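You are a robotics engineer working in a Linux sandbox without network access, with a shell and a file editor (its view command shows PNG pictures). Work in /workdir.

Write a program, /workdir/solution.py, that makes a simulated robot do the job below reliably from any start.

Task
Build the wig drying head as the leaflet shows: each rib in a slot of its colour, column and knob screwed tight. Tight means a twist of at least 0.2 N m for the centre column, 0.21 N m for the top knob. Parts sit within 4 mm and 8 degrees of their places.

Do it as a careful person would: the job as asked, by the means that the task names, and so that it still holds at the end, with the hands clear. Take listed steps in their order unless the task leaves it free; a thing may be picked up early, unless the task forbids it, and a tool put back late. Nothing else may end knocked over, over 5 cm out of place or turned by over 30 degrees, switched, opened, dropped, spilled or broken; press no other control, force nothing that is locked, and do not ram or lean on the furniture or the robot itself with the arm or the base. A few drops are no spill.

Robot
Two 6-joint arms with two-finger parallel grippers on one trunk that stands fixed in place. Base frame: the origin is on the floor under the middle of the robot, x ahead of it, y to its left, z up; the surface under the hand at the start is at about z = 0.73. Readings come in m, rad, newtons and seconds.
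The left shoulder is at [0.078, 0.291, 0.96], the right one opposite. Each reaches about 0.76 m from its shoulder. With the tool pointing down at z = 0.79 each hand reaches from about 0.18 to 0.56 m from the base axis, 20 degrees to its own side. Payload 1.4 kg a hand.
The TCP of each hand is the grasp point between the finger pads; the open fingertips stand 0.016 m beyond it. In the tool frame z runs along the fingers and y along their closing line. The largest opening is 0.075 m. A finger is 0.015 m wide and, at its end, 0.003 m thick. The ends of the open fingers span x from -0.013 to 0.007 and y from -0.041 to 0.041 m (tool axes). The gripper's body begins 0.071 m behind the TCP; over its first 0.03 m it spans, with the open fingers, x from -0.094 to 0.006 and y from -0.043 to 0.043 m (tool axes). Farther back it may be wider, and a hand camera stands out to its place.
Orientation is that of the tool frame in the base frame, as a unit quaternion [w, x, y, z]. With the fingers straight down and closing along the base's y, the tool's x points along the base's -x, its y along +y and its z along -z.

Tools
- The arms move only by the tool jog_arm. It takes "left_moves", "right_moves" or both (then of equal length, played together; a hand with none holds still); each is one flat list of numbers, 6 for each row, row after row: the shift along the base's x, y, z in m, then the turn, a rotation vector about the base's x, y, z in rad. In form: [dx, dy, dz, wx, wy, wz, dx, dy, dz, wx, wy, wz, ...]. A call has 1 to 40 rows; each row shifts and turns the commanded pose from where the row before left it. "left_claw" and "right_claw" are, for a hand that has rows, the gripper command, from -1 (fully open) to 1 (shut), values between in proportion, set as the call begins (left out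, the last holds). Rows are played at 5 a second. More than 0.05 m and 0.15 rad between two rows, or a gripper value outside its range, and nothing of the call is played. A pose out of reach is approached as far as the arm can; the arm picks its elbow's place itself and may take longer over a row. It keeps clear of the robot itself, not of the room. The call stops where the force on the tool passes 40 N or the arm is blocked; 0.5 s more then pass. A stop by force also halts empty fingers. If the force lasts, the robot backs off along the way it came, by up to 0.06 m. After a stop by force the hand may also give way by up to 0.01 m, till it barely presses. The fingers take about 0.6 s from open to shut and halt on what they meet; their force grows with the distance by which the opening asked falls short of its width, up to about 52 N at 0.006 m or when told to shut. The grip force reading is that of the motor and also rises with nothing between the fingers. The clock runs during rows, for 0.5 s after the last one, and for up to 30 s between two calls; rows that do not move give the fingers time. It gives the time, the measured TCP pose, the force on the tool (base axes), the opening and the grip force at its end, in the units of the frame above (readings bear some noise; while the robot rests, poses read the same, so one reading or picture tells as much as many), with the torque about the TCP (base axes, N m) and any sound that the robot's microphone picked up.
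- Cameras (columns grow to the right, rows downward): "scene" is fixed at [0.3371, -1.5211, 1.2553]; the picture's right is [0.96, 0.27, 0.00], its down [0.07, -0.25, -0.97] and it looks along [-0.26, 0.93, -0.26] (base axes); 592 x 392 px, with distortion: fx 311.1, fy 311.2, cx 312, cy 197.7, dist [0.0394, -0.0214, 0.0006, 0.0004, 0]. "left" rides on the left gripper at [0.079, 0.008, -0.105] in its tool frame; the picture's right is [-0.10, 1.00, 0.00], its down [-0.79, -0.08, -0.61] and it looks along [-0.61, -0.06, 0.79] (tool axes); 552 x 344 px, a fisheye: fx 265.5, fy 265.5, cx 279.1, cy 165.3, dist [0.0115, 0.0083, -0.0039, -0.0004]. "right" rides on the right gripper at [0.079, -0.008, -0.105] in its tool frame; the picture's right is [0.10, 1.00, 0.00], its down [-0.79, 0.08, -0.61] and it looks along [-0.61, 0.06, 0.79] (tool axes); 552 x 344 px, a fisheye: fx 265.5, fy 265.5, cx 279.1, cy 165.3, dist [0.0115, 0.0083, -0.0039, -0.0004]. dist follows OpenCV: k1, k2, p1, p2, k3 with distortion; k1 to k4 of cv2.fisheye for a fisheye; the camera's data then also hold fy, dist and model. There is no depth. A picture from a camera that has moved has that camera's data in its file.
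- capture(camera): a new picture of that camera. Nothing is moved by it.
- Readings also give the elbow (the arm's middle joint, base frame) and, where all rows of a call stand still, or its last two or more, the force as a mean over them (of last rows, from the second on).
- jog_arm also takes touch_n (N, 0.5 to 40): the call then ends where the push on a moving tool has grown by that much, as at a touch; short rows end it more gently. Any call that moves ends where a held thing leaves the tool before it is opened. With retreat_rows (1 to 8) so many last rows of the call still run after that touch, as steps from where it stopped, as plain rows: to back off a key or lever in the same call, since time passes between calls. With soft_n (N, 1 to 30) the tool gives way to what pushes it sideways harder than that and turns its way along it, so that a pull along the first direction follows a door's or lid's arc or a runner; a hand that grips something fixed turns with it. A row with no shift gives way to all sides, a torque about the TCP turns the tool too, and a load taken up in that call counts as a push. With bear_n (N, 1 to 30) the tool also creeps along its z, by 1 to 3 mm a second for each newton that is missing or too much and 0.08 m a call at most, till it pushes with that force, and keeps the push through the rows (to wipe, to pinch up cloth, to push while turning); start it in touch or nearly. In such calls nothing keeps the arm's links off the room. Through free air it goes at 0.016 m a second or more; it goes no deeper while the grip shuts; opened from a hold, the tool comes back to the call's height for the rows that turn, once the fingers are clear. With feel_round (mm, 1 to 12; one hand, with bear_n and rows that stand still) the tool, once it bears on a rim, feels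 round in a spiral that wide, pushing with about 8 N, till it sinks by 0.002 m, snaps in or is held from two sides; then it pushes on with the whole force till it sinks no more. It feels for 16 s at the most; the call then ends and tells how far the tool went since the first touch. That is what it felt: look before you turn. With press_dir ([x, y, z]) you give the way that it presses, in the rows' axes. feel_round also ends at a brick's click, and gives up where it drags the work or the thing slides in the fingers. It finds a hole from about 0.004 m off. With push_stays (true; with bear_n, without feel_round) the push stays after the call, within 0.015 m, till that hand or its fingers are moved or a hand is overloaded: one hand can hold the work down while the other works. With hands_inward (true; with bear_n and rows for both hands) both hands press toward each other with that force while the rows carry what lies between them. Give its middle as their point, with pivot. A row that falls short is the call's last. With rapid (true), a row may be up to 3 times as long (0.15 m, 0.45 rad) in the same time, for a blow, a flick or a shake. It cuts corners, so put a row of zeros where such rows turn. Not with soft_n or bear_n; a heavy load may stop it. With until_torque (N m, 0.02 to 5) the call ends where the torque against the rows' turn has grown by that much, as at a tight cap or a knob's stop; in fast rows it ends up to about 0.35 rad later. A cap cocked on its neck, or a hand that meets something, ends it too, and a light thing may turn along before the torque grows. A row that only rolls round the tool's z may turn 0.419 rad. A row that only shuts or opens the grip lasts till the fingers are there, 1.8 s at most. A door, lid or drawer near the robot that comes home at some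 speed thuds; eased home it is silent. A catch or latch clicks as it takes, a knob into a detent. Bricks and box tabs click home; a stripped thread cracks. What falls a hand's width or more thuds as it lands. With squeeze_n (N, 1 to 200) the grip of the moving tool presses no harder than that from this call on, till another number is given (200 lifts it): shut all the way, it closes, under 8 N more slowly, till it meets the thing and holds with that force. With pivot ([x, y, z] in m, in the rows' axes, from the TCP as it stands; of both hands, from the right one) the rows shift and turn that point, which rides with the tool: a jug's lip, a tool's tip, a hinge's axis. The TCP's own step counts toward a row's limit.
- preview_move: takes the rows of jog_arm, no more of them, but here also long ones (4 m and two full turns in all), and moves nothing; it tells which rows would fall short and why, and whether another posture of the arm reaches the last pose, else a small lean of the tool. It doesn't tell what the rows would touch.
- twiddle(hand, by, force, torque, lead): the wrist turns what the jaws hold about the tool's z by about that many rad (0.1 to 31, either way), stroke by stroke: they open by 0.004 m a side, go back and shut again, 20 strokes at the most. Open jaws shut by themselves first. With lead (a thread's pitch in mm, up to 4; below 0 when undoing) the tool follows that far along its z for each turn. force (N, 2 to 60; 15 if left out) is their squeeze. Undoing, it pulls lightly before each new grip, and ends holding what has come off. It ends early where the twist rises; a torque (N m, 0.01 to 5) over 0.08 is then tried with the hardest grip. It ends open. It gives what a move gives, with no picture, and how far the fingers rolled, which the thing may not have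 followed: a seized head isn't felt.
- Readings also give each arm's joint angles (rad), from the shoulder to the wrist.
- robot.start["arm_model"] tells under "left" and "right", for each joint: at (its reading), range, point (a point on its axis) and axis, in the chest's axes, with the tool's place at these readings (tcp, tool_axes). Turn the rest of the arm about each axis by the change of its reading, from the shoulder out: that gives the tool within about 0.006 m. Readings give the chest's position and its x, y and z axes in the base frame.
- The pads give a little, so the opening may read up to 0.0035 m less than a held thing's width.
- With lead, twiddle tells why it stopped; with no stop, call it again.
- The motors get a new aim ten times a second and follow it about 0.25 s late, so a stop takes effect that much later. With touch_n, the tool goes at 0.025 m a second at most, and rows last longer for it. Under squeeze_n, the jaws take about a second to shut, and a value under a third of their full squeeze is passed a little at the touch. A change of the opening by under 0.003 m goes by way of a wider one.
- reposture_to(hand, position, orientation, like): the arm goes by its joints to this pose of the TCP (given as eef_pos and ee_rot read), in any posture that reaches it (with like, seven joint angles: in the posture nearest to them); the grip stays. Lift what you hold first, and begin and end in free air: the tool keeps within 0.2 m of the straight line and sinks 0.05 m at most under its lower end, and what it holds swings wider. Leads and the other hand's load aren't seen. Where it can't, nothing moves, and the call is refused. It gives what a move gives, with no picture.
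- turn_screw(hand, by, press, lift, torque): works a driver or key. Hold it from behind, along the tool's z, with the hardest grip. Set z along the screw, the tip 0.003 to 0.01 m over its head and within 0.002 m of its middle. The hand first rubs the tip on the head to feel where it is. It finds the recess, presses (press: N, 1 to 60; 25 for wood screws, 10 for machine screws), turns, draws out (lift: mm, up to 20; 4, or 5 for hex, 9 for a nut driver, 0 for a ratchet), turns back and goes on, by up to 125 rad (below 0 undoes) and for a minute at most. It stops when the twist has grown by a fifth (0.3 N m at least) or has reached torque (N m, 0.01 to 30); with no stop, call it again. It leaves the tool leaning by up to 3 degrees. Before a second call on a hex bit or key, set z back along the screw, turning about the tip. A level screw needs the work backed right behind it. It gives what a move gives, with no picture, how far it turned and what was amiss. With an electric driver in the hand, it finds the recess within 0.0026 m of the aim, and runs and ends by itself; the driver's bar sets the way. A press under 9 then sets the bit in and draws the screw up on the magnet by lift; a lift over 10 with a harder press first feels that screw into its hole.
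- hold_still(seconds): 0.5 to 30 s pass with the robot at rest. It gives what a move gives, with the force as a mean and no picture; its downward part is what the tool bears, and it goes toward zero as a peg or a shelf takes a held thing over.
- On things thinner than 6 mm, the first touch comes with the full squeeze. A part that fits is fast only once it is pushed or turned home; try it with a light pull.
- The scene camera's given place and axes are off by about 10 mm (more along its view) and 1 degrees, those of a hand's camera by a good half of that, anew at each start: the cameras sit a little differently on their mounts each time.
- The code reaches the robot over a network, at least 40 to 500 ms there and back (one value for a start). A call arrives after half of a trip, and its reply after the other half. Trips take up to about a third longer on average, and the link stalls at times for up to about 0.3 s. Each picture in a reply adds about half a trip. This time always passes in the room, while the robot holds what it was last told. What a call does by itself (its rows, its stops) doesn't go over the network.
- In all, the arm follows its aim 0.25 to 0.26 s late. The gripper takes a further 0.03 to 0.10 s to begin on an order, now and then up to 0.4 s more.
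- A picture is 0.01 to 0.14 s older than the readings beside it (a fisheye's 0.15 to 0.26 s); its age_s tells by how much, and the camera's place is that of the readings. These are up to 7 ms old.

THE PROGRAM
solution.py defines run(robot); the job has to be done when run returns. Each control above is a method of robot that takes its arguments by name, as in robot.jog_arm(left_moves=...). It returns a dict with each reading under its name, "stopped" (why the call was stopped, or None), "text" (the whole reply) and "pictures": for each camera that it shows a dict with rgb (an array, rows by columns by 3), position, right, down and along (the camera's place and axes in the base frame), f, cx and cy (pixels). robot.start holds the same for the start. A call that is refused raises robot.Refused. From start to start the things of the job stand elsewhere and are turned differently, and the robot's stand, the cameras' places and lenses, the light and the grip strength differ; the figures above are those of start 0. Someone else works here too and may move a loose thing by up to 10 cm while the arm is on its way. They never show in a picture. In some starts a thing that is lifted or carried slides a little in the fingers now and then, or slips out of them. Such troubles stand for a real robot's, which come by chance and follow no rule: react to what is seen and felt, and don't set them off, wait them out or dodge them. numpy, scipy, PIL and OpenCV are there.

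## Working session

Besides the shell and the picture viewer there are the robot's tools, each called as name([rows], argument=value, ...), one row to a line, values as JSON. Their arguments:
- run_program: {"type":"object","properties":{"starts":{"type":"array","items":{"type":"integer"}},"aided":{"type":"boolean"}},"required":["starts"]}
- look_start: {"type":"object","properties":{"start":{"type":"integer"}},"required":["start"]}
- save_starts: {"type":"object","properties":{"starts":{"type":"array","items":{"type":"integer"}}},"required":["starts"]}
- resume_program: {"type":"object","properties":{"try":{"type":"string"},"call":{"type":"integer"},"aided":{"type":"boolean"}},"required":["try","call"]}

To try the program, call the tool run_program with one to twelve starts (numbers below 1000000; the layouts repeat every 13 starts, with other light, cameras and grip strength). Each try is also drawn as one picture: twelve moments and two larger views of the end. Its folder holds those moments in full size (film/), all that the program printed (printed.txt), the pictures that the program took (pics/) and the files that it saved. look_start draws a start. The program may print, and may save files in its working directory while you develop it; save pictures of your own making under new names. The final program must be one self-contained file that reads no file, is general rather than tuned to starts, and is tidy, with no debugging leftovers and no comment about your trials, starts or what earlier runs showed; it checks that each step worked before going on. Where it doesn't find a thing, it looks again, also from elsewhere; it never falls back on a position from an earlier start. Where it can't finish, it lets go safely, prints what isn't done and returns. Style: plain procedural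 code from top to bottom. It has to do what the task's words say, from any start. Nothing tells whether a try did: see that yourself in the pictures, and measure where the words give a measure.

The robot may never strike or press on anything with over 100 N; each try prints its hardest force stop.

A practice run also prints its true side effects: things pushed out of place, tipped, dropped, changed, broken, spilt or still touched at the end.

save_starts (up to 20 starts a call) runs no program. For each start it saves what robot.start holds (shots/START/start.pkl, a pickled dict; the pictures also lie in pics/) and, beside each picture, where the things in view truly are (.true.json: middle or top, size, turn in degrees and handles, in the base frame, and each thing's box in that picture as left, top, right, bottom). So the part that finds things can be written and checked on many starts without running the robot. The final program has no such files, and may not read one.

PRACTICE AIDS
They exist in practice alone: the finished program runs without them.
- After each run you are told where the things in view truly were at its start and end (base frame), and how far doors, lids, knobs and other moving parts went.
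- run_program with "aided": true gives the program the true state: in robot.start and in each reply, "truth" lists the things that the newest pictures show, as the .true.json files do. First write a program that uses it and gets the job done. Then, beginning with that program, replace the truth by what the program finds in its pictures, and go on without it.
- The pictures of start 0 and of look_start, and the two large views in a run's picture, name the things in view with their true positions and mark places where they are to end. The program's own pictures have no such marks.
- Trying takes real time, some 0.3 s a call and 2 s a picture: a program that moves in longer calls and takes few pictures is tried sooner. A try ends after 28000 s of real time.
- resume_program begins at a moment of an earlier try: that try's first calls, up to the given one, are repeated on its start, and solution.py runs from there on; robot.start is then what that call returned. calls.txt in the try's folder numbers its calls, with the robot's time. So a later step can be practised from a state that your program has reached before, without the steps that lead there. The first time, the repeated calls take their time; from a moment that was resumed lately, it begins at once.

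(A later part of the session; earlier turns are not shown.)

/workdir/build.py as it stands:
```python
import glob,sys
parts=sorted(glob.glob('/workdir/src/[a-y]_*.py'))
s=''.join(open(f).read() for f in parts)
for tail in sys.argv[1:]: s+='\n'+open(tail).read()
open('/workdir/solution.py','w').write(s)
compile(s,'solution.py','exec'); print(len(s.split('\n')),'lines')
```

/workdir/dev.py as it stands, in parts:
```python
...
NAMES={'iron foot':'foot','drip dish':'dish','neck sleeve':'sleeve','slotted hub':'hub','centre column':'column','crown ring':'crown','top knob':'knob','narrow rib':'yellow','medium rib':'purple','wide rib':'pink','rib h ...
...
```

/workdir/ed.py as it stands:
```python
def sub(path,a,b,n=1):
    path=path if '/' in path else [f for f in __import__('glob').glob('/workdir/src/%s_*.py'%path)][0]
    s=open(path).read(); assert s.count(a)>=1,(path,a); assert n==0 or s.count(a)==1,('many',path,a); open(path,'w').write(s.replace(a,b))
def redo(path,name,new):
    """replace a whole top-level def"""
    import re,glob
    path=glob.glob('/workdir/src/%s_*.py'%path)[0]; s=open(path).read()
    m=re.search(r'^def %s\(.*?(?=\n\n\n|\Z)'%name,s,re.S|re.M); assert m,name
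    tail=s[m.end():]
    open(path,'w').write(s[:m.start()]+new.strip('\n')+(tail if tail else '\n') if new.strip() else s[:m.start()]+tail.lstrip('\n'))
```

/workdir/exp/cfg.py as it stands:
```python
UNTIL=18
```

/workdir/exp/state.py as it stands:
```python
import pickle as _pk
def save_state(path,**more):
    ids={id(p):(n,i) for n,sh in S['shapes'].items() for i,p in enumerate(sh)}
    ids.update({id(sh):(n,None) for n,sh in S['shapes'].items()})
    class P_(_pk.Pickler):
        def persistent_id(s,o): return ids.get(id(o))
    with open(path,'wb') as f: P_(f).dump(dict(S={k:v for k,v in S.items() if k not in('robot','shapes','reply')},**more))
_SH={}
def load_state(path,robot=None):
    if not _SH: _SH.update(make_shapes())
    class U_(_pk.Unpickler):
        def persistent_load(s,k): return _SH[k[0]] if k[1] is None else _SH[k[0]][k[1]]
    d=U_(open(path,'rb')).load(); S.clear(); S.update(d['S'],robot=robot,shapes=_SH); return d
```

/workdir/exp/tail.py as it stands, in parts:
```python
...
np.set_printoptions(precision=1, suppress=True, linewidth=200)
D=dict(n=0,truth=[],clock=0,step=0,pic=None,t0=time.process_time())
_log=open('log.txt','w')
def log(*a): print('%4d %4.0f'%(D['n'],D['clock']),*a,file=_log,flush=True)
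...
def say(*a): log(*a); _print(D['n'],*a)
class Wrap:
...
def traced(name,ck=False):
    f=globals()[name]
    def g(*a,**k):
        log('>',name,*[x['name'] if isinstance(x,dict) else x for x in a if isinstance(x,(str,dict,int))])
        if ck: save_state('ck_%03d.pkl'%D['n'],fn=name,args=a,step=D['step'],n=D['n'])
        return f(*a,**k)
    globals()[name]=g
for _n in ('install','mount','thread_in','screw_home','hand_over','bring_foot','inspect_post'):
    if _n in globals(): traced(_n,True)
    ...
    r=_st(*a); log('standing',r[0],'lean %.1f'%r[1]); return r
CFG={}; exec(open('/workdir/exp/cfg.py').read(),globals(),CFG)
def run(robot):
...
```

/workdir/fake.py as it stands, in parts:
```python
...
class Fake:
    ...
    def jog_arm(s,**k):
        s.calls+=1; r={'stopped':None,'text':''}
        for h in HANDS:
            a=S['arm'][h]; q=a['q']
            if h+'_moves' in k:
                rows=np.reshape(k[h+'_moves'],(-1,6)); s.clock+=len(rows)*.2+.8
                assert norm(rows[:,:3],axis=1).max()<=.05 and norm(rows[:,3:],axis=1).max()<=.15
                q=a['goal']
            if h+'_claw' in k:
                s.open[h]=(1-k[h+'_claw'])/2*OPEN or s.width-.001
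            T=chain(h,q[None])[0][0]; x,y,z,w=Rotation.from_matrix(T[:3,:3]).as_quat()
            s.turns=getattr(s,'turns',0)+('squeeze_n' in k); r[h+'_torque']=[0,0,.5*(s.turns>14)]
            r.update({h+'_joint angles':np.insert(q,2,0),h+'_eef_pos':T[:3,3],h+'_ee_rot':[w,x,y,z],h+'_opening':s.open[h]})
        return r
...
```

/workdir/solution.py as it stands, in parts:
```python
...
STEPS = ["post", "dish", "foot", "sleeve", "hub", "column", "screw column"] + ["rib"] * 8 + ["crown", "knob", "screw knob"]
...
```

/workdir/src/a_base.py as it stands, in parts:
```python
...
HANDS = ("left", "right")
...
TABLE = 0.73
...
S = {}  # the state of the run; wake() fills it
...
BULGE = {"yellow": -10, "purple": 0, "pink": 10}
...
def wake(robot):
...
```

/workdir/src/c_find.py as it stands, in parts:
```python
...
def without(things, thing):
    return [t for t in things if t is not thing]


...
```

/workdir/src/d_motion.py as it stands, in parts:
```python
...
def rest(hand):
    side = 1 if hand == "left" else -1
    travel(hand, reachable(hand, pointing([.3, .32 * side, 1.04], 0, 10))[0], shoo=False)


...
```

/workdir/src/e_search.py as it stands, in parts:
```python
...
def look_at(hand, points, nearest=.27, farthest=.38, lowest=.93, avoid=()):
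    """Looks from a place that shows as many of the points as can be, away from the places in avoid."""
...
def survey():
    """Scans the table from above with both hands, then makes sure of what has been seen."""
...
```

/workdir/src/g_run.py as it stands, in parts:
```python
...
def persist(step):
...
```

```bash
cd /workdir; python3 - <<'E'
from ed import *
sub('./fake.py',"assert norm(rows[:,:3],axis=1).max()<=.05 and norm(rows[:,3:],axis=1).max()<=.15","m=3 if k.get('rapid') else 1; assert norm(rows[:,:3],axis=1).max()<=.05*m and norm(rows[:,3:],axis=1).max()<=.15*m")
s=open('exp/tail.py').read()
s=s[:s.index("for _n in ('install'")]+'''for _n in ('install','mount','screw_home','hand_over','bring_foot','inspect_post','take_stock'):
    if _n in globals(): traced(_n,True)
for _n in ('pick','thread_in','push_home','lift_out','watch','rest','look_at','lose','write_off','check_seat'):
    if _n in globals(): traced(_n)
_st=standing
def standing(*a):
    r=_st(*a); m='standing %s lean %.1f'%r
    if D.get('last')!=m: log(m)
    D['last']=m; return r
_fo=follow
def follow(hand,thing,seat,way,speed):
    if CFG.get('SPLIT') and len(way)>3 and way[0,3]>2:
        k={5:4,7:4,9:4}[len(way)]
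        for part in (way[:1],way[1:k-1],way[k-1:k],way[k:]):
            _fo(hand,thing,seat,part,speed); log('   want',part[-1,[1,2,0]],'is %s lean %.1f'%_st(thing,seat))
    else: _fo(hand,thing,seat,way,speed)
def print(*a):
    say(*a)
    if a and isinstance(a[0],Trouble): log(''.join(traceback.format_tb(a[0].__traceback__)[-3:]))
_tk=take_stock
def take_stock():
    _tk()
    for t in list(S['missing']):
        if t['name'] in BULGE and CFG.get('SKIP_RIBS'):
            S['missing']=without(S['missing'],t); c=t['area'][0]; D['skip']=1
            for h in HANDS:
                with suppress(Trouble): look_at(h,np.c_[c+S['dice'].uniform(-.11,.11,(80,2)),np.full(80,TABLE+.02)])
            say('DROPPED',t['name'],[u for u in D['truth'] if NAMES.get(u['name'])==t['name'] and u['tilt']>8])
CFG={}; exec(open('/workdir/exp/cfg.py').read(),globals(),CFG)
def run(robot):
    R=Wrap(robot); first=0
    try:
        if CFG.get('LOAD'):
            d=load_state(CFG['LOAD'],R); D['n']=d['n']; first=D['step']=d['step']
            if 'resume' in CFG: CFG['resume'](d)
        else:
            wake(R); survey()
        for k in range(first,CFG.get('UNTIL',len(STEPS))):
            D['step']=k
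            if STEPS[k]=='rib' and not [t for t in S['things']+S['missing'] if t['name'] in BULGE and not t['seated']]: continue
            persist(STEPS[k])
            log('done',k,STEPS[k],'clock %.0f cpu %.0f real %.0f'%(D['clock'],time.process_time()-D['t0'],time.time()-D['w0']))
            if time.time()-D['w0']>CFG.get('REAL',1e9): raise RuntimeError('dev time is up')
        for h in HANDS: rest(h)
        say('ALL DONE clock %.0f'%D['clock'])
    except Exception:
        log(traceback.format_exc()); say(traceback.format_exc()[-200:])
    save_state('end.pkl',n=D['n'],step=D['step'],fn='end')
'''
s=s.replace("t0=time.process_time())","t0=time.process_time(),w0=time.time())")
open('exp/tail.py','w').write(s)
open('exp/cfg.py','w').write('SPLIT=1\nSKIP_RIBS=1\nREAL=3000\n')
E
(python3 fake.py 9 > /tmp/f9.txt 2>&1 &) ; python3 fake.py 1 > /tmp/f1.txt 2>&1; sleep 15; for f in /tmp/f1.txt /tmp/f9.txt; do grep -v "^   take\|^   put\|  way " $f | tr '\n' ';' | sed 's/  */ /g' | cut -c1-1500; echo; done
```

```text
 ways 4;1 dish cpu 9.8 sim 42;1 foot cpu 1.0 sim 23; ways 4;1 sleeve cpu 5.5 sim 27; ways 4;1 hub cpu 8.6 sim 38; ways 4;1 column cpu 6.1 sim 27; stroke left [ 72 -144] 0;the column is tight: 0.44 N m;1 screw column cpu 3.5 sim 86; ways 2;1 rib cpu 26.2 sim 57; ways 2;1 rib cpu 31.7 sim 48; ways 2;1 rib cpu 11.7 sim 46; ways 2;1 rib cpu 13.5 sim 43; ways 2;1 rib cpu 9.0 sim 33; ways 2;1 rib cpu 10.5 sim 36; ways 2;1 rib cpu 12.9 sim 36; ways 2;1 rib cpu 8.8 sim 29; ways 4;1 crown cpu 8.4 sim 31; ways 4;1 knob cpu 6.9 sim 31; stroke left [ 72 -144] 0;the knob is tight: 0.44 N m;1 screw knob cpu 3.2 sim 83;total 1 cpu 177 sim 715 calls 298 looks 131;

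 ways 4;9 dish cpu 11.6 sim 40;9 foot cpu 1.1 sim 22; ways 4;9 sleeve cpu 5.7 sim 29; ways 4;9 hub cpu 6.6 sim 38; ways 4;9 column cpu 7.8 sim 28; stroke left [ 72 -144] 0;the column is tight: 0.44 N m;9 screw column cpu 3.8 sim 85; ways 2;9 rib cpu 12.1 sim 58; ways 2;9 rib cpu 23.0 sim 49; ways 2;9 rib cpu 10.1 sim 43; ways 2;9 rib cpu 10.0 sim 42; ways 2;9 rib cpu 10.9 sim 38; ways 2;9 rib cpu 9.8 sim 33; ways 2;9 rib cpu 10.6 sim 36; ways 2;9 rib cpu 15.8 sim 38; ways 4;9 crown cpu 20.4 sim 32; ways 4;9 knob cpu 8.3 sim 31; stroke left [ 72 -144] 0;the knob is tight: 0.44 N m;9 screw knob cpu 4.1 sim 82;total 9 cpu 172 sim 725 calls 297 looks 131;
```

```bash
cd /workdir; python3 - <<'E'
from ed import *
sub('./exp/tail.py',"    R=Wrap(robot); first=0\n","    R=Wrap(robot); first=0\n    if CFG.get('SPLIT')==.5: CFG['SPLIT']=int(robot.start['left_eef_pos'][0]*1e4)%2\n")
open('exp/cfg.py','w').write('SPLIT=.5\nSKIP_RIBS=1\nREAL=3000\n')
E
python3 build.py exp/tail.py
```

```text
2107 lines
```

run_program(starts=[100,101,102,103,104,105,106,107], aided=true)

```text
start 100: the program crashed; ended at 2 s after 1 calls; force stops 0; side effects: none; picture: runs/030_start100/film.png
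truly, at the start (base frame, m): iron foot middle [0.47, 0.065, 0.786], turned -55.0 degrees; drip dish middle [0.254, 0.158, 0.739], turned -55.0 degrees; neck sleeve middle [0.252, 0.342, 0.75], turned -27.0 degrees; slotted hub middle [0.481, -0.171, 0.743], turned -55.0 degrees; narrow rib middle [0.35, 0.315, 0.8], turned 3.0 degrees; medium rib middle [0.351, 0.406, 0.8], turned 3.0 degrees; wide rib middle [0.358, 0.361, 0.8], turned 3.0 degrees; medium rib middle [0.357, 0.271, 0.8], turned 3.0 degrees; narrow rib middle [0.664, -0.11, 0.8], turned 58.0 degrees; medium rib middle [0.629, -0.082, 0.8], turned 58.0 degrees; wide rib middle [0.746, -0.149, 0.8], turned 58.0 degrees; medium rib middle [0.705, -0.129, 0.8], turned 58.0 degrees; crown ring middle [0.726, -0.301, 0.736], turned -61.0 degrees; centre column middle [0.523, -0.32, 0.791], turned -47.0 degrees; top knob middle [0.193, 0.327, 0.739], turned -45.0 degrees; rib holder middle [0.357, 0.338, 0.739], turned -87.0 degrees
truly, at the end (base frame, m): iron foot middle [0.47, 0.065, 0.786], turned -55.0 degrees; drip dish middle [0.254, 0.158, 0.739], turned -55.0 degrees; neck sleeve middle [0.252, 0.342, 0.75], turned -27.0 degrees; slotted hub middle [0.481, -0.171, 0.743], turned -55.0 degrees; narrow rib middle [0.35, 0.315, 0.8], turned 3.0 degrees; medium rib middle [0.351, 0.406, 0.8], turned 3.0 degrees; wide rib middle [0.358, 0.361, 0.8], turned 3.0 degrees; medium rib middle [0.357, 0.271, 0.8], turned 3.0 degrees; narrow rib middle [0.664, -0.11, 0.8], turned 58.0 degrees; medium rib middle [0.629, -0.082, 0.8], turned 58.0 degrees; wide rib middle [0.746, -0.149, 0.8], turned 58.0 degrees; medium rib middle [0.705, -0.129, 0.8], turned 58.0 degrees; crown ring middle [0.726,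 -0.301, 0.736], turned -61.0 degrees; centre column middle [0.523, -0.32, 0.791], turned -47.0 degrees; top knob middle [0.193, 0.327, 0.739], turned -45.0 degrees; rib holder middle [0.357, 0.338, 0.739], turned -87.0 degrees
 "solution.py", line 2095, in run
    wake(R); survey()
             ~~~~~~^^
  File "solution.py", line 1318, in survey
    travel(hand, reachable(hand, pointing(*place))[0], OPEN)
    ~~~~~~^^^^^^^^^^^^^^^^^^^^^^^^^^^^^^^^^^^^^^^^^^^^^^^^^^
  File "solution.py", line 1204, in travel
    return drive(hand, way, opening=opening, halts=True)
  File "solution.py", line 1088, in drive
    play(hand, np.vstack(rows), opening, **options, **{"rapid": True} if speed > 1 else {})
    ~~~~^^^^^^^^^^^^^^^^^^^^^^^^^^^^^^^^^^^^^^^^^^^^^^^^^^^^^^^^^^^^^^^^^^^^^^^^^^^^^^^^^^^
  File "solution.py", line 1066, in play
    reply = S["robot"].jog_arm(**{hand + "_moves": rows[first:first + 40].ravel().tolist()}, **options)
  File "solution.py", line 2027, in f
    log('   ',name,h[0],len(k.get(h+'_moves',[]))//6,np.array(r[h+'_eef_pos'])*1e3,'F',np.array(r[h+'_ft_force']),'op %.1f'%(r[h+'_opening']*1e3),'Tz %.2f g %.0f'%(r[h+'_torque'][2],r[h+'_finger_force']) if 'squeeze_n' in k else '',r['stopped'] or '',
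    ~~~^^^^^^^^^^^^^^^^^^^^^^^^^^^^^^^^^^^^^^^^^^^^^^^^^^^^^^^^^^^^^^^^^^^^^^^^^^^^^^^^^^^^^^^^^^^^^^^^^^^^^^^^^^^^^^^^^^^^^^^^^^^^^^^^^^^^^^^^^^^^^^^^^^^^^^^^^^^^^^^^^^^^^^^^^^^^^^^^^^^^^^^^^^^^^^^^^^^^^^^^^^^^^^^^^^^^^^^^^^^^^^^^^^^^^^^^^^^^^^^^^^^^
        ' | '.join(l for l in r['text'].split('\n') if l and not l.startswith(('left_','right_','clock','chest','truth')))[:400])
        ^^^^^^^^^^^^^^^^^^^^^^^^^^^^^^^^^^^^^^^^^^^^^^^^^^^^^^^^^^^^^^^^^^^^^^^^^^^^^^^^^^^^^^^^^^^^^^^^^^^^^^^^^^^^^^^^^^^^^^^^^
  File "solution.py", line 2014, in log
    def log(*a): print('%4d %4.0f'%(D['n'],D['clock']),*a,file=_log,flush=True)
                 ~~~~~^^^^^^^^^^^^^^^^^^^^^^^^^^^^^^^^^^^^^^^^^^^^^^^^^^^^^^^^^
TypeError: print() got an unexpected keyword argument 'file'

During handling of the above exception, another exception occurred:

Traceback (most recent call last):
  File "solution.py", line 2105, in run
    log(traceback.format_exc()); say(traceback.format_exc()[-200:])
    ~~~^^^^^^^^^^^^^^^^^^^^^^^^
  File "solution.py", line 2014, in log
    def log(*a): print('%4d %4.0f'%(D['n'],D['clock']),*a,file=_log,flush=True)
                 ~~~~~^^^^^^^^^^^^^^^^^^^^^^^^^^^^^^^^^^^^^^^^^^^^^^^^^^^^^^^^^
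TypeError: print() got an unexpected keyword argument 'file'

start 101: the program crashed; ended at 3 s after 1 calls; force stops 0; side effects: none; picture: runs/030_start101/film.png
truly, at the start (base frame, m): iron foot middle [0.453, 0.036, 0.786], turned -83.0 degrees; drip dish middle [0.252, 0.173, 0.739], turned -58.0 degrees; neck sleeve middle [0.25, 0.314, 0.75], turned -83.0 degrees; slotted hub middle [0.481, -0.171, 0.743], turned -55.0 degrees; narrow rib middle [0.401, 0.302, 0.8], turned 30.0 degrees; medium rib middle [0.36, 0.383, 0.8], turned 30.0 degrees; wide rib middle [0.387, 0.346, 0.8], turned 30.0 degrees; medium rib middle [0.428, 0.266, 0.8], turned 30.0 degrees; narrow rib middle [0.664, -0.126, 0.8], turned 2.0 degrees; medium rib middle [0.668, -0.081, 0.8], turned 2.0 degrees; wide rib middle [0.676, -0.216, 0.8], turned 2.0 degrees; medium rib middle [0.67, -0.171, 0.8], turned 2.0 degrees; crown ring middle [0.67, -0.338, 0.736], turned -34.0 degrees; centre column middle [0.511, -0.334, 0.791], turned -36.0 degrees; top knob middle [0.248, 0.416, 0.739], turned -53.0 degrees; rib holder middle [0.397, 0.326, 0.739], turned -60.0 degrees
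truly, at the end (base frame, m): iron foot middle [0.453, 0.036, 0.786], turned -83.0 degrees; drip dish middle [0.252, 0.173, 0.739], turned -58.0 degrees; neck sleeve middle [0.25, 0.314, 0.75], turned -83.0 degrees; slotted hub middle [0.481, -0.171, 0.743], turned -55.0 degrees; narrow rib middle [0.401, 0.302, 0.8], turned 30.0 degrees; medium rib middle [0.36, 0.383, 0.8], turned 30.0 degrees; wide rib middle [0.387, 0.346, 0.8], turned 30.0 degrees; medium rib middle [0.428, 0.266, 0.8], turned 30.0 degrees; narrow rib middle [0.664, -0.126, 0.8], turned 2.0 degrees; medium rib middle [0.668, -0.081, 0.8], turned 2.0 degrees; wide rib middle [0.676, -0.216, 0.8], turned 2.0 degrees; medium rib middle [0.67, -0.171, 0.8], turned 2.0 degrees; crown ring middle [0.67, -0.338, 0.736], turned -34.0 degrees; centre column middle [0.511, -0.334, 0.791], turned -36.0 degrees; top knob middle [0.248, 0.416, 0.739], turned -53.0 degrees; rib holder middle [0.397, 0.326, 0.739], turned -60.0 degrees
 "solution.py", line 2095, in run
    wake(R); survey()
             ~~~~~~^^
  File "solution.py", line 1318, in survey
    travel(hand, reachable(hand, pointing(*place))[0], OPEN)
    ~~~~~~^^^^^^^^^^^^^^^^^^^^^^^^^^^^^^^^^^^^^^^^^^^^^^^^^^
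  File "solution.py", line 1204, in travel
    return drive(hand, way, opening=opening, halts=True)
  File "solution.py", line 1088, in drive
    play(hand, np.vstack(rows), opening, **options, **{"rapid": True} if speed > 1 else {})
    ~~~~^^^^^^^^^^^^^^^^^^^^^^^^^^^^^^^^^^^^^^^^^^^^^^^^^^^^^^^^^^^^^^^^^^^^^^^^^^^^^^^^^^^
  File "solution.py", line 1066, in play
    reply = S["robot"].jog_arm(**{hand + "_moves": rows[first:first + 40].ravel().tolist()}, **options)
  File "solution.py", line 2027, in f
    log('   ',name,h[0],len(k.get(h+'_moves',[]))//6,np.array(r[h+'_eef_pos'])*1e3,'F',np.array(r[h+'_ft_force']),'op %.1f'%(r[h+'_opening']*1e3),'Tz %.2f g %.0f'%(r[h+'_torque'][2],r[h+'_finger_force']) if 'squeeze_n' in k else '',r['stopped'] or '',
    ~~~^^^^^^^^^^^^^^^^^^^^^^^^^^^^^^^^^^^^^^^^^^^^^^^^^^^^^^^^^^^^^^^^^^^^^^^^^^^^^^^^^^^^^^^^^^^^^^^^^^^^^^^^^^^^^^^^^^^^^^^^^^^^^^^^^^^^^^^^^^^^^^^^^^^^^^^^^^^^^^^^^^^^^^^^^^^^^^^^^^^^^^^^^^^^^^^^^^^^^^^^^^^^^^^^^^^^^^^^^^^^^^^^^^^^^^^^^^^^^^^^^^^^
        ' | '.join(l for l in r['text'].split('\n') if l and not l.startswith(('left_','right_','clock','chest','truth')))[:400])
        ^^^^^^^^^^^^^^^^^^^^^^^^^^^^^^^^^^^^^^^^^^^^^^^^^^^^^^^^^^^^^^^^^^^^^^^^^^^^^^^^^^^^^^^^^^^^^^^^^^^^^^^^^^^^^^^^^^^^^^^^^
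  File "solution.py", line 2014, in log
    def log(*a): print('%4d %4.0f'%(D['n'],D['clock']),*a,file=_log,flush=True)
                 ~~~~~^^^^^^^^^^^^^^^^^^^^^^^^^^^^^^^^^^^^^^^^^^^^^^^^^^^^^^^^^
TypeError: print() got an unexpected keyword argument 'file'

During handling of the above exception, another exception occurred:

Traceback (most recent call last):
  File "solution.py", line 2105, in run
    log(traceback.format_exc()); say(traceback.format_exc()[-200:])
    ~~~^^^^^^^^^^^^^^^^^^^^^^^^
  File "solution.py", line 2014, in log
    def log(*a): print('%4d %4.0f'%(D['n'],D['clock']),*a,file=_log,flush=True)
                 ~~~~~^^^^^^^^^^^^^^^^^^^^^^^^^^^^^^^^^^^^^^^^^^^^^^^^^^^^^^^^^
TypeError: print() got an unexpected keyword argument 'file'

start 102: the program crashed; ended at 2 s after 1 calls; force stops 0; side effects: none; picture: runs/030_start102/film.png
truly, at the start (base frame, m): iron foot middle [0.474, 0.071, 0.786], turned -71.0 degrees; drip dish middle [0.254, 0.158, 0.739], turned -55.0 degrees; neck sleeve middle [0.28, 0.295, 0.75], turned -69.0 degrees; slotted hub middle [0.477, -0.155, 0.743], turned -66.0 degrees; narrow rib middle [0.393, 0.334, 0.8], turned 9.0 degrees; medium rib middle [0.383, 0.424, 0.8], turned 9.0 degrees; wide rib middle [0.396, 0.38, 0.8], turned 9.0 degrees; medium rib middle [0.405, 0.29, 0.8], turned 9.0 degrees; narrow rib middle [0.662, -0.151, 0.8], turned 57.0 degrees; medium rib middle [0.627, -0.122, 0.8], turned 57.0 degrees; wide rib middle [0.743, -0.191, 0.8], turned 57.0 degrees; medium rib middle [0.703, -0.171, 0.8], turned 57.0 degrees; crown ring middle [0.601, -0.309, 0.736], turned -63.0 degrees; centre column middle [0.52, -0.34, 0.791], turned -22.0 degrees; top knob middle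 [0.259, 0.396, 0.739], turned -69.0 degrees; rib holder middle [0.397, 0.358, 0.739], turned -81.0 degrees
truly, at the end (base frame, m): iron foot middle [0.474, 0.071, 0.786], turned -71.0 degrees; drip dish middle [0.254, 0.158, 0.739], turned -55.0 degrees; neck sleeve middle [0.28, 0.295, 0.75], turned -69.0 degrees; slotted hub middle [0.477, -0.155, 0.743], turned -66.0 degrees; narrow rib middle [0.393, 0.334, 0.8], turned 9.0 degrees; medium rib middle [0.383, 0.424, 0.8], turned 9.0 degrees; wide rib middle [0.396, 0.38, 0.8], turned 9.0 degrees; medium rib middle [0.405, 0.29, 0.8], turned 9.0 degrees; narrow rib middle [0.662, -0.151, 0.8], turned 57.0 degrees; medium rib middle [0.627, -0.122, 0.8], turned 57.0 degrees; wide rib middle [0.743, -0.191, 0.8], turned 57.0 degrees; medium rib middle [0.703, -0.171, 0.8], turned 57.0 degrees; crown ring middle [0.601, -0.309, 0.736], turned -63.0 degrees; centre column middle [0.52, -0.34, 0.791], turned -22.0 degrees; top knob middle [0.259, 0.396, 0.739], turned -69.0 degrees; rib holder middle [0.397, 0.358, 0.739], turned -81.0 degrees
 "solution.py", line 2095, in run
    wake(R); survey()
             ~~~~~~^^
  File "solution.py", line 1318, in survey
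    travel(hand, reachable(hand, pointing(*place))[0], OPEN)
    ~~~~~~^^^^^^^^^^^^^^^^^^^^^^^^^^^^^^^^^^^^^^^^^^^^^^^^^^
  File "solution.py", line 1204, in travel
    return drive(hand, way, opening=opening, halts=True)
  File "solution.py", line 1088, in drive
    play(hand, np.vstack(rows), opening, **options, **{"rapid": True} if speed > 1 else {})
    ~~~~^^^^^^^^^^^^^^^^^^^^^^^^^^^^^^^^^^^^^^^^^^^^^^^^^^^^^^^^^^^^^^^^^^^^^^^^^^^^^^^^^^^
  File "solution.py", line 1066, in play
    reply = S["robot"].jog_arm(**{hand + "_moves": rows[first:first + 40].ravel().tolist()}, **options)
  File "solution.py", line 2027, in f
    log('   ',name,h[0],len(k.get(h+'_moves',[]))//6,np.array(r[h+'_eef_pos'])*1e3,'F',np.array(r[h+'_ft_force']),'op %.1f'%(r[h+'_opening']*1e3),'Tz %.2f g %.0f'%(r[h+'_torque'][2],r[h+'_finger_force']) if 'squeeze_n' in k else '',r['stopped'] or '',
    ~~~^^^^^^^^^^^^^^^^^^^^^^^^^^^^^^^^^^^^^^^^^^^^^^^^^^^^^^^^^^^^^^^^^^^^^^^^^^^^^^^^^^^^^^^^^^^^^^^^^^^^^^^^^^^^^^^^^^^^^^^^^^^^^^^^^^^^^^^^^^^^^^^^^^^^^^^^^^^^^^^^^^^^^^^^^^^^^^^^^^^^^^^^^^^^^^^^^^^^^^^^^^^^^^^^^^^^^^^^^^^^^^^^^^^^^^^^^^^^^^^^^^^^
        ' | '.join(l for l in r['text'].split('\n') if l and not l.startswith(('left_','right_','clock','chest','truth')))[:400])
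        ^^^^^^^^^^^^^^^^^^^^^^^^^^^^^^^^^^^^^^^^^^^^^^^^^^^^^^^^^^^^^^^^^^^^^^^^^^^^^^^^^^^^^^^^^^^^^^^^^^^^^^^^^^^^^^^^^^^^^^^^^
  File "solution.py", line 2014, in log
    def log(*a): print('%4d %4.0f'%(D['n'],D['clock']),*a,file=_log,flush=True)
                 ~~~~~^^^^^^^^^^^^^^^^^^^^^^^^^^^^^^^^^^^^^^^^^^^^^^^^^^^^^^^^^
TypeError: print() got an unexpected keyword argument 'file'

During handling of the above exception, another exception occurred:

Traceback (most recent call last):
  File "solution.py", line 2105, in run
    log(traceback.format_exc()); say(traceback.format_exc()[-200:])
    ~~~^^^^^^^^^^^^^^^^^^^^^^^^
  File "solution.py", line 2014, in log
    def log(*a): print('%4d %4.0f'%(D['n'],D['clock']),*a,file=_log,flush=True)
                 ~~~~~^^^^^^^^^^^^^^^^^^^^^^^^^^^^^^^^^^^^^^^^^^^^^^^^^^^^^^^^^
TypeError: print() got an unexpected keyword argument 'file'

start 103: the program crashed; ended at 0 s after 0 calls; force stops 0; side effects: none; picture: runs/030_start103/film.png
truly, at the start (base frame, m): iron foot middle [0.471, 0.046, 0.786], turned -61.0 degrees; drip dish middle [0.254, 0.166, 0.739], turned -84.0 degrees; neck sleeve middle [0.203, 0.28, 0.75], turned -56.0 degrees; slotted hub middle [0.481, -0.171, 0.743], turned -55.0 degrees; narrow rib middle [0.366, 0.315, 0.8], turned 46.0 degrees; medium rib middle [0.305, 0.381, 0.8], turned 46.0 degrees; wide rib middle [0.341, 0.354, 0.8], turned 46.0 degrees; medium rib middle [0.402, 0.287, 0.8], turned 46.0 degrees; narrow rib middle [0.641, -0.111, 0.8], turned 19.0 degrees; medium rib middle [0.631, -0.067, 0.8], turned 19.0 degrees; wide rib middle [0.68, -0.193, 0.8], turned 19.0 degrees; medium rib middle [0.661, -0.152, 0.8], turned 19.0 degrees; crown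 ring middle [0.702, -0.321, 0.736], turned -90.0 degrees; centre column middle [0.514, -0.342, 0.791], turned -39.0 degrees; top knob middle [0.215, 0.45, 0.739], turned -21.0 degrees; rib holder middle [0.356, 0.336, 0.739], turned -44.0 degrees
truly, at the end (base frame, m): iron foot middle [0.471, 0.046, 0.786], turned -61.0 degrees; drip dish middle [0.254, 0.166, 0.739], turned -84.0 degrees; neck sleeve middle [0.203, 0.28, 0.75], turned -56.0 degrees; slotted hub middle [0.481, -0.171, 0.743], turned -55.0 degrees; narrow rib middle [0.366, 0.315, 0.8], turned 46.0 degrees; medium rib middle [0.305, 0.381, 0.8], turned 46.0 degrees; wide rib middle [0.341, 0.354, 0.8], turned 46.0 degrees; medium rib middle [0.402, 0.287, 0.8], turned 46.0 degrees; narrow rib middle [0.641, -0.111, 0.8], turned 19.0 degrees; medium rib middle [0.631, -0.067, 0.8], turned 19.0 degrees; wide rib middle [0.68, -0.193, 0.8], turned 19.0 degrees; medium rib middle [0.661, -0.152, 0.8], turned 19.0 degrees; crown ring middle [0.702, -0.321, 0.736], turned -90.0 degrees; centre column middle [0.514, -0.342, 0.791], turned -39.0 degrees; top knob middle [0.215, 0.45, 0.739], turned -21.0 degrees; rib holder middle [0.356, 0.336, 0.739], turned -44.0 degrees
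Traceback (most recent call last):
  File "solution.py", line 2095, in run
    wake(R); survey()
             ~~~~~~^^
  File "solution.py", line 1315, in survey
    rest(hand)
    ~~~~^^^^^^
  File "solution.py", line 2054, in g
    log('>',name,*[x['name'] if isinstance(x,dict) else x for x in a if isinstance(x,(str,dict,int))])
    ~~~^^^^^^^^^^^^^^^^^^^^^^^^^^^^^^^^^^^^^^^^^^^^^^^^^^^^^^^^^^^^^^^^^^^^^^^^^^^^^^^^^^^^^^^^^^^^^^^
  File "solution.py", line 2014, in log
    def log(*a): print('%4d %4.0f'%(D['n'],D['clock']),*a,file=_log,flush=True)
                 ~~~~~^^^^^^^^^^^^^^^^^^^^^^^^^^^^^^^^^^^^^^^^^^^^^^^^^^^^^^^^^
TypeError: print() got an unexpected keyword argument 'file'

During handling of the above exception, another exception occurred:

Traceback (most recent call last):
  File "solution.py", line 2105, in run
    log(traceback.format_exc()); say(traceback.format_exc()[-200:])
    ~~~^^^^^^^^^^^^^^^^^^^^^^^^
  File "solution.py", line 2014, in log
    def log(*a): print('%4d %4.0f'%(D['n'],D['clock']),*a,file=_log,flush=True)
                 ~~~~~^^^^^^^^^^^^^^^^^^^^^^^^^^^^^^^^^^^^^^^^^^^^^^^^^^^^^^^^^
TypeError: print() got an unexpected keyword argument 'file'

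start 104: the program crashed; ended at 2 s after 1 calls; force stops 0; side effects: none; picture: runs/030_start104/film.png
truly, at the start (base frame, m): iron foot middle [0.476, 0.07, 0.786], turned -19.0 degrees; drip dish middle [0.254, 0.158, 0.739], turned -55.0 degrees; neck sleeve middle [0.234, 0.305, 0.75], turned -81.0 degrees; slotted hub middle [0.471, -0.155, 0.743], turned -39.0 degrees; narrow rib middle [0.359, 0.293, 0.8], turned 20.0 degrees; medium rib middle [0.332, 0.379, 0.8], turned 20.0 degrees; wide rib middle [0.352, 0.339, 0.8], turned 20.0 degrees; medium rib middle [0.379, 0.252, 0.8], turned 20.0 degrees; narrow rib middle [0.721, -0.094, 0.8], turned 43.0 degrees; medium rib middle [0.693, -0.058, 0.8], turned 43.0 degrees; wide rib middle [0.789, -0.153, 0.8], turned 43.0 degrees; medium rib middle [0.755, -0.124, 0.8], turned 43.0 degrees; crown ring middle [0.66, -0.273, 0.736], turned -22.0 degrees; centre column middle [0.519, -0.297, 0.791], turned -68.0 degrees; top knob middle [0.177, 0.419, 0.739], turned -21.0 degrees; rib holder middle [0.358, 0.317, 0.739], turned -70.0 degrees
truly, at the end (base frame, m): iron foot middle [0.476, 0.07, 0.786], turned -19.0 degrees; drip dish middle [0.254, 0.158, 0.739], turned -55.0 degrees; neck sleeve middle [0.234, 0.305, 0.75], turned -81.0 degrees; slotted hub middle [0.471, -0.155, 0.743], turned -39.0 degrees; narrow rib middle [0.359, 0.293, 0.8], turned 20.0 degrees; medium rib middle [0.332, 0.379, 0.8], turned 20.0 degrees; wide rib middle [0.352, 0.339, 0.8], turned 20.0 degrees; medium rib middle [0.379, 0.252, 0.8], turned 20.0 degrees; narrow rib middle [0.721, -0.094, 0.8], turned 43.0 degrees; medium rib middle [0.693, -0.058, 0.8], turned 43.0 degrees; wide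 rib middle [0.789, -0.153, 0.8], turned 43.0 degrees; medium rib middle [0.755, -0.124, 0.8], turned 43.0 degrees; crown ring middle [0.66, -0.273, 0.736], turned -22.0 degrees; centre column middle [0.519, -0.297, 0.791], turned -68.0 degrees; top knob middle [0.177, 0.419, 0.739], turned -21.0 degrees; rib holder middle [0.358, 0.317, 0.739], turned -70.0 degrees
 "solution.py", line 2095, in run
    wake(R); survey()
             ~~~~~~^^
  File "solution.py", line 1318, in survey
    travel(hand, reachable(hand, pointing(*place))[0], OPEN)
    ~~~~~~^^^^^^^^^^^^^^^^^^^^^^^^^^^^^^^^^^^^^^^^^^^^^^^^^^
  File "solution.py", line 1204, in travel
    return drive(hand, way, opening=opening, halts=True)
  File "solution.py", line 1088, in drive
    play(hand, np.vstack(rows), opening, **options, **{"rapid": True} if speed > 1 else {})
    ~~~~^^^^^^^^^^^^^^^^^^^^^^^^^^^^^^^^^^^^^^^^^^^^^^^^^^^^^^^^^^^^^^^^^^^^^^^^^^^^^^^^^^^
  File "solution.py", line 1066, in play
    reply = S["robot"].jog_arm(**{hand + "_moves": rows[first:first + 40].ravel().tolist()}, **options)
  File "solution.py", line 2027, in f
    log('   ',name,h[0],len(k.get(h+'_moves',[]))//6,np.array(r[h+'_eef_pos'])*1e3,'F',np.array(r[h+'_ft_force']),'op %.1f'%(r[h+'_opening']*1e3),'Tz %.2f g %.0f'%(r[h+'_torque'][2],r[h+'_finger_force']) if 'squeeze_n' in k else '',r['stopped'] or '',
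    ~~~^^^^^^^^^^^^^^^^^^^^^^^^^^^^^^^^^^^^^^^^^^^^^^^^^^^^^^^^^^^^^^^^^^^^^^^^^^^^^^^^^^^^^^^^^^^^^^^^^^^^^^^^^^^^^^^^^^^^^^^^^^^^^^^^^^^^^^^^^^^^^^^^^^^^^^^^^^^^^^^^^^^^^^^^^^^^^^^^^^^^^^^^^^^^^^^^^^^^^^^^^^^^^^^^^^^^^^^^^^^^^^^^^^^^^^^^^^^^^^^^^^^^
        ' | '.join(l for l in r['text'].split('\n') if l and not l.startswith(('left_','right_','clock','chest','truth')))[:400])
        ^^^^^^^^^^^^^^^^^^^^^^^^^^^^^^^^^^^^^^^^^^^^^^^^^^^^^^^^^^^^^^^^^^^^^^^^^^^^^^^^^^^^^^^^^^^^^^^^^^^^^^^^^^^^^^^^^^^^^^^^^
  File "solution.py", line 2014, in log
    def log(*a): print('%4d %4.0f'%(D['n'],D['clock']),*a,file=_log,flush=True)
                 ~~~~~^^^^^^^^^^^^^^^^^^^^^^^^^^^^^^^^^^^^^^^^^^^^^^^^^^^^^^^^^
TypeError: print() got an unexpected keyword argument 'file'

During handling of the above exception, another exception occurred:

Traceback (most recent call last):
  File "solution.py", line 2105, in run
    log(traceback.format_exc()); say(traceback.format_exc()[-200:])
    ~~~^^^^^^^^^^^^^^^^^^^^^^^^
  File "solution.py", line 2014, in log
    def log(*a): print('%4d %4.0f'%(D['n'],D['clock']),*a,file=_log,flush=True)
                 ~~~~~^^^^^^^^^^^^^^^^^^^^^^^^^^^^^^^^^^^^^^^^^^^^^^^^^^^^^^^^^
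TypeError: print() got an unexpected keyword argument 'file'

start 105: the program crashed; ended at 3 s after 1 calls; force stops 0; side effects: none; picture: runs/030_start105/film.png
truly, at the start (base frame, m): iron foot middle [0.47, 0.065, 0.786], turned -55.0 degrees; drip dish middle [0.254, 0.158, 0.739], turned -55.0 degrees; neck sleeve middle [0.222, 0.279, 0.75], turned -91.0 degrees; slotted hub middle [0.474, -0.155, 0.743], turned -52.0 degrees; narrow rib middle [0.405, 0.355, 0.8], turned 15.0 degrees; medium rib middle [0.387, 0.443, 0.8], turned 15.0 degrees; wide rib middle [0.404, 0.401, 0.8], turned 15.0 degrees; medium rib middle [0.422, 0.313, 0.8], turned 15.0 degrees; narrow rib middle [0.674, -0.104, 0.8], turned 36.0 degrees; medium rib middle [0.651, -0.064, 0.8], turned 36.0 degrees; wide rib middle [0.735, -0.17, 0.8], turned 36.0 degrees; medium rib middle [0.705, -0.137, 0.8], turned 36.0 degrees; crown ring middle [0.675, -0.329, 0.736], turned -25.0 degrees; centre column middle [0.533, -0.342, 0.791], turned -38.0 degrees; top knob middle [0.219, 0.353, 0.739], turned -38.0 degrees; rib holder middle [0.407, 0.379, 0.739], turned -75.0 degrees
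truly, at the end (base frame, m): iron foot middle [0.47, 0.065, 0.786], turned -55.0 degrees; drip dish middle [0.254, 0.158, 0.739], turned -55.0 degrees; neck sleeve middle [0.222, 0.279, 0.75], turned -91.0 degrees; slotted hub middle [0.474, -0.155, 0.743], turned -52.0 degrees; narrow rib middle [0.405, 0.355, 0.8], turned 15.0 degrees; medium rib middle [0.387, 0.443, 0.8], turned 15.0 degrees; wide rib middle [0.404, 0.401, 0.8], turned 15.0 degrees; medium rib middle [0.422, 0.313, 0.8], turned 15.0 degrees; narrow rib middle [0.674, -0.104, 0.8], turned 36.0 degrees; medium rib middle [0.651, -0.064, 0.8], turned 36.0 degrees; wide rib middle [0.735, -0.17, 0.8], turned 36.0 degrees; medium rib middle [0.705, -0.137, 0.8], turned 36.0 degrees; crown ring middle [0.675, -0.329, 0.736], turned -25.0 degrees; centre column middle [0.533, -0.342, 0.791], turned -38.0 degrees; top knob middle [0.219, 0.353, 0.739], turned -38.0 degrees; rib holder middle [0.407, 0.379, 0.739], turned -75.0 degrees
 "solution.py", line 2095, in run
    wake(R); survey()
             ~~~~~~^^
  File "solution.py", line 1318, in survey
    travel(hand, reachable(hand, pointing(*place))[0], OPEN)
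    ~~~~~~^^^^^^^^^^^^^^^^^^^^^^^^^^^^^^^^^^^^^^^^^^^^^^^^^^
  File "solution.py", line 1204, in travel
    return drive(hand, way, opening=opening, halts=True)
  File "solution.py", line 1088, in drive
    play(hand, np.vstack(rows), opening, **options, **{"rapid": True} if speed > 1 else {})
    ~~~~^^^^^^^^^^^^^^^^^^^^^^^^^^^^^^^^^^^^^^^^^^^^^^^^^^^^^^^^^^^^^^^^^^^^^^^^^^^^^^^^^^^
  File "solution.py", line 1066, in play
    reply = S["robot"].jog_arm(**{hand + "_moves": rows[first:first + 40].ravel().tolist()}, **options)
  File "solution.py", line 2027, in f
    log('   ',name,h[0],len(k.get(h+'_moves',[]))//6,np.array(r[h+'_eef_pos'])*1e3,'F',np.array(r[h+'_ft_force']),'op %.1f'%(r[h+'_opening']*1e3),'Tz %.2f g %.0f'%(r[h+'_torque'][2],r[h+'_finger_force']) if 'squeeze_n' in k else '',r['stopped'] or '',
    ~~~^^^^^^^^^^^^^^^^^^^^^^^^^^^^^^^^^^^^^^^^^^^^^^^^^^^^^^^^^^^^^^^^^^^^^^^^^^^^^^^^^^^^^^^^^^^^^^^^^^^^^^^^^^^^^^^^^^^^^^^^^^^^^^^^^^^^^^^^^^^^^^^^^^^^^^^^^^^^^^^^^^^^^^^^^^^^^^^^^^^^^^^^^^^^^^^^^^^^^^^^^^^^^^^^^^^^^^^^^^^^^^^^^^^^^^^^^^^^^^^^^^^^
        ' | '.join(l for l in r['text'].split('\n') if l and not l.startswith(('left_','right_','clock','chest','truth')))[:400])
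        ^^^^^^^^^^^^^^^^^^^^^^^^^^^^^^^^^^^^^^^^^^^^^^^^^^^^^^^^^^^^^^^^^^^^^^^^^^^^^^^^^^^^^^^^^^^^^^^^^^^^^^^^^^^^^^^^^^^^^^^^^
  File "solution.py", line 2014, in log
    def log(*a): print('%4d %4.0f'%(D['n'],D['clock']),*a,file=_log,flush=True)
                 ~~~~~^^^^^^^^^^^^^^^^^^^^^^^^^^^^^^^^^^^^^^^^^^^^^^^^^^^^^^^^^
TypeError: print() got an unexpected keyword argument 'file'

During handling of the above exception, another exception occurred:

Traceback (most recent call last):
  File "solution.py", line 2105, in run
    log(traceback.format_exc()); say(traceback.format_exc()[-200:])
    ~~~^^^^^^^^^^^^^^^^^^^^^^^^
  File "solution.py", line 2014, in log
    def log(*a): print('%4d %4.0f'%(D['n'],D['clock']),*a,file=_log,flush=True)
                 ~~~~~^^^^^^^^^^^^^^^^^^^^^^^^^^^^^^^^^^^^^^^^^^^^^^^^^^^^^^^^^
TypeError: print() got an unexpected keyword argument 'file'

start 106: the program crashed; ended at 0 s after 0 calls; force stops 0; side effects: none; picture: runs/030_start106/film.png
truly, at the start (base frame, m): iron foot middle [0.483, 0.034, 0.786], turned -93.0 degrees; drip dish middle [0.254, 0.158, 0.739], turned -55.0 degrees; neck sleeve middle [0.2, 0.288, 0.75], turned -57.0 degrees; slotted hub middle [0.473, -0.158, 0.743], turned -56.0 degrees; narrow rib middle [0.365, 0.289, 0.8], turned 27.0 degrees; medium rib middle [0.329, 0.372, 0.8], turned 27.0 degrees; wide rib middle [0.353, 0.334, 0.8], turned 27.0 degrees; medium rib middle [0.389, 0.251, 0.8], turned 27.0 degrees; narrow rib middle [0.653, -0.11, 0.8], turned 42.0 degrees; medium rib middle [0.626, -0.073, 0.8], turned 42.0 degrees; wide rib middle [0.721, -0.17, 0.8], turned 42.0 degrees; medium rib middle [0.687, -0.14, 0.8], turned 42.0 degrees; crown ring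 middle [0.714, -0.309, 0.736], turned -24.0 degrees; centre column middle [0.542, -0.311, 0.791], turned -22.0 degrees; top knob middle [0.273, 0.465, 0.739], turned -85.0 degrees; rib holder middle [0.362, 0.313, 0.739], turned -63.0 degrees
truly, at the end (base frame, m): iron foot middle [0.483, 0.034, 0.786], turned -93.0 degrees; drip dish middle [0.254, 0.158, 0.739], turned -55.0 degrees; neck sleeve middle [0.2, 0.288, 0.75], turned -57.0 degrees; slotted hub middle [0.473, -0.158, 0.743], turned -56.0 degrees; narrow rib middle [0.365, 0.289, 0.8], turned 27.0 degrees; medium rib middle [0.329, 0.372, 0.8], turned 27.0 degrees; wide rib middle [0.353, 0.334, 0.8], turned 27.0 degrees; medium rib middle [0.389, 0.251, 0.8], turned 27.0 degrees; narrow rib middle [0.653, -0.11, 0.8], turned 42.0 degrees; medium rib middle [0.626, -0.073, 0.8], turned 42.0 degrees; wide rib middle [0.721, -0.17, 0.8], turned 42.0 degrees; medium rib middle [0.687, -0.14, 0.8], turned 42.0 degrees; crown ring middle [0.714, -0.309, 0.736], turned -24.0 degrees; centre column middle [0.542, -0.311, 0.791], turned -22.0 degrees; top knob middle [0.273, 0.465, 0.739], turned -85.0 degrees; rib holder middle [0.362, 0.313, 0.739], turned -63.0 degrees
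Traceback (most recent call last):
  File "solution.py", line 2095, in run
    wake(R); survey()
             ~~~~~~^^
  File "solution.py", line 1315, in survey
    rest(hand)
    ~~~~^^^^^^
  File "solution.py", line 2054, in g
    log('>',name,*[x['name'] if isinstance(x,dict) else x for x in a if isinstance(x,(str,dict,int))])
    ~~~^^^^^^^^^^^^^^^^^^^^^^^^^^^^^^^^^^^^^^^^^^^^^^^^^^^^^^^^^^^^^^^^^^^^^^^^^^^^^^^^^^^^^^^^^^^^^^^
  File "solution.py", line 2014, in log
    def log(*a): print('%4d %4.0f'%(D['n'],D['clock']),*a,file=_log,flush=True)
                 ~~~~~^^^^^^^^^^^^^^^^^^^^^^^^^^^^^^^^^^^^^^^^^^^^^^^^^^^^^^^^^
TypeError: print() got an unexpected keyword argument 'file'

During handling of the above exception, another exception occurred:

Traceback (most recent call last):
  File "solution.py", line 2105, in run
    log(traceback.format_exc()); say(traceback.format_exc()[-200:])
    ~~~^^^^^^^^^^^^^^^^^^^^^^^^
  File "solution.py", line 2014, in log
    def log(*a): print('%4d %4.0f'%(D['n'],D['clock']),*a,file=_log,flush=True)
                 ~~~~~^^^^^^^^^^^^^^^^^^^^^^^^^^^^^^^^^^^^^^^^^^^^^^^^^^^^^^^^^
TypeError: print() got an unexpected keyword argument 'file'

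start 107: the program crashed; ended at 1 s after 1 calls; force stops 0; side effects: none; picture: runs/030_start107/film.png
truly, at the start (base frame, m): iron foot middle [0.47, 0.065, 0.786], turned -55.0 degrees; drip dish middle [0.254, 0.158, 0.739], turned -55.0 degrees; neck sleeve middle [0.279, 0.298, 0.75], turned -91.0 degrees; slotted hub middle [0.497, -0.158, 0.743], turned -67.0 degrees; narrow rib middle [0.395, 0.33, 0.8], turned 5.0 degrees; medium rib middle [0.391, 0.421, 0.8], turned 5.0 degrees; wide rib middle [0.4, 0.376, 0.8], turned 5.0 degrees; medium rib middle [0.404, 0.286, 0.8], turned 5.0 degrees; narrow rib middle [0.693, -0.122, 0.8], turned 47.0 degrees; medium rib middle [0.663, -0.088, 0.8], turned 47.0 degrees; wide rib middle [0.766, -0.176, 0.8], turned 47.0 degrees; medium rib middle [0.73, -0.149, 0.8], turned 47.0 degrees; crown ring middle [0.603, -0.322, 0.736], turned -51.0 degrees; centre column middle [0.507, -0.323, 0.791], turned -80.0 degrees; top knob middle [0.257, 0.357, 0.739], turned -33.0 degrees; rib holder middle [0.401, 0.354, 0.739], turned -85.0 degrees
truly, at the end (base frame, m): iron foot middle [0.47, 0.065, 0.786], turned -55.0 degrees; drip dish middle [0.254, 0.158, 0.739], turned -55.0 degrees; neck sleeve middle [0.279, 0.298, 0.75], turned -91.0 degrees; slotted hub middle [0.497, -0.158, 0.743], turned -67.0 degrees; narrow rib middle [0.395, 0.33, 0.8], turned 5.0 degrees; medium rib middle [0.391, 0.421, 0.8], turned 5.0 degrees; wide rib middle [0.4, 0.376, 0.8], turned 5.0 degrees; medium rib middle [0.404, 0.286, 0.8], turned 5.0 degrees; narrow rib middle [0.693, -0.122, 0.8], turned 47.0 degrees; medium rib middle [0.663, -0.088, 0.8], turned 47.0 degrees; wide rib middle [0.766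, -0.176, 0.8], turned 47.0 degrees; medium rib middle [0.73, -0.149, 0.8], turned 47.0 degrees; crown ring middle [0.603, -0.322, 0.736], turned -51.0 degrees; centre column middle [0.507, -0.323, 0.791], turned -80.0 degrees; top knob middle [0.257, 0.357, 0.739], turned -33.0 degrees; rib holder middle [0.401, 0.354, 0.739], turned -85.0 degrees
 "solution.py", line 2095, in run
    wake(R); survey()
             ~~~~~~^^
  File "solution.py", line 1318, in survey
    travel(hand, reachable(hand, pointing(*place))[0], OPEN)
    ~~~~~~^^^^^^^^^^^^^^^^^^^^^^^^^^^^^^^^^^^^^^^^^^^^^^^^^^
  File "solution.py", line 1204, in travel
    return drive(hand, way, opening=opening, halts=True)
  File "solution.py", line 1088, in drive
    play(hand, np.vstack(rows), opening, **options, **{"rapid": True} if speed > 1 else {})
    ~~~~^^^^^^^^^^^^^^^^^^^^^^^^^^^^^^^^^^^^^^^^^^^^^^^^^^^^^^^^^^^^^^^^^^^^^^^^^^^^^^^^^^^
  File "solution.py", line 1066, in play
    reply = S["robot"].jog_arm(**{hand + "_moves": rows[first:first + 40].ravel().tolist()}, **options)
  File "solution.py", line 2027, in f
    log('   ',name,h[0],len(k.get(h+'_moves',[]))//6,np.array(r[h+'_eef_pos'])*1e3,'F',np.array(r[h+'_ft_force']),'op %.1f'%(r[h+'_opening']*1e3),'Tz %.2f g %.0f'%(r[h+'_torque'][2],r[h+'_finger_force']) if 'squeeze_n' in k else '',r['stopped'] or '',
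    ~~~^^^^^^^^^^^^^^^^^^^^^^^^^^^^^^^^^^^^^^^^^^^^^^^^^^^^^^^^^^^^^^^^^^^^^^^^^^^^^^^^^^^^^^^^^^^^^^^^^^^^^^^^^^^^^^^^^^^^^^^^^^^^^^^^^^^^^^^^^^^^^^^^^^^^^^^^^^^^^^^^^^^^^^^^^^^^^^^^^^^^^^^^^^^^^^^^^^^^^^^^^^^^^^^^^^^^^^^^^^^^^^^^^^^^^^^^^^^^^^^^^^^^
        ' | '.join(l for l in r['text'].split('\n') if l and not l.startswith(('left_','right_','clock','chest','truth')))[:400])
        ^^^^^^^^^^^^^^^^^^^^^^^^^^^^^^^^^^^^^^^^^^^^^^^^^^^^^^^^^^^^^^^^^^^^^^^^^^^^^^^^^^^^^^^^^^^^^^^^^^^^^^^^^^^^^^^^^^^^^^^^^
  File "solution.py", line 2014, in log
    def log(*a): print('%4d %4.0f'%(D['n'],D['clock']),*a,file=_log,flush=True)
                 ~~~~~^^^^^^^^^^^^^^^^^^^^^^^^^^^^^^^^^^^^^^^^^^^^^^^^^^^^^^^^^
TypeError: print() got an unexpected keyword argument 'file'

During handling of the above exception, another exception occurred:

Traceback (most recent call last):
  File "solution.py", line 2105, in run
    log(traceback.format_exc()); say(traceback.format_exc()[-200:])
    ~~~^^^^^^^^^^^^^^^^^^^^^^^^
  File "solution.py", line 2014, in log
    def log(*a): print('%4d %4.0f'%(D['n'],D['clock']),*a,file=_log,flush=True)
                 ~~~~~^^^^^^^^^^^^^^^^^^^^^^^^^^^^^^^^^^^^^^^^^^^^^^^^^^^^^^^^^
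TypeError: print() got an unexpected keyword argument 'file'
```

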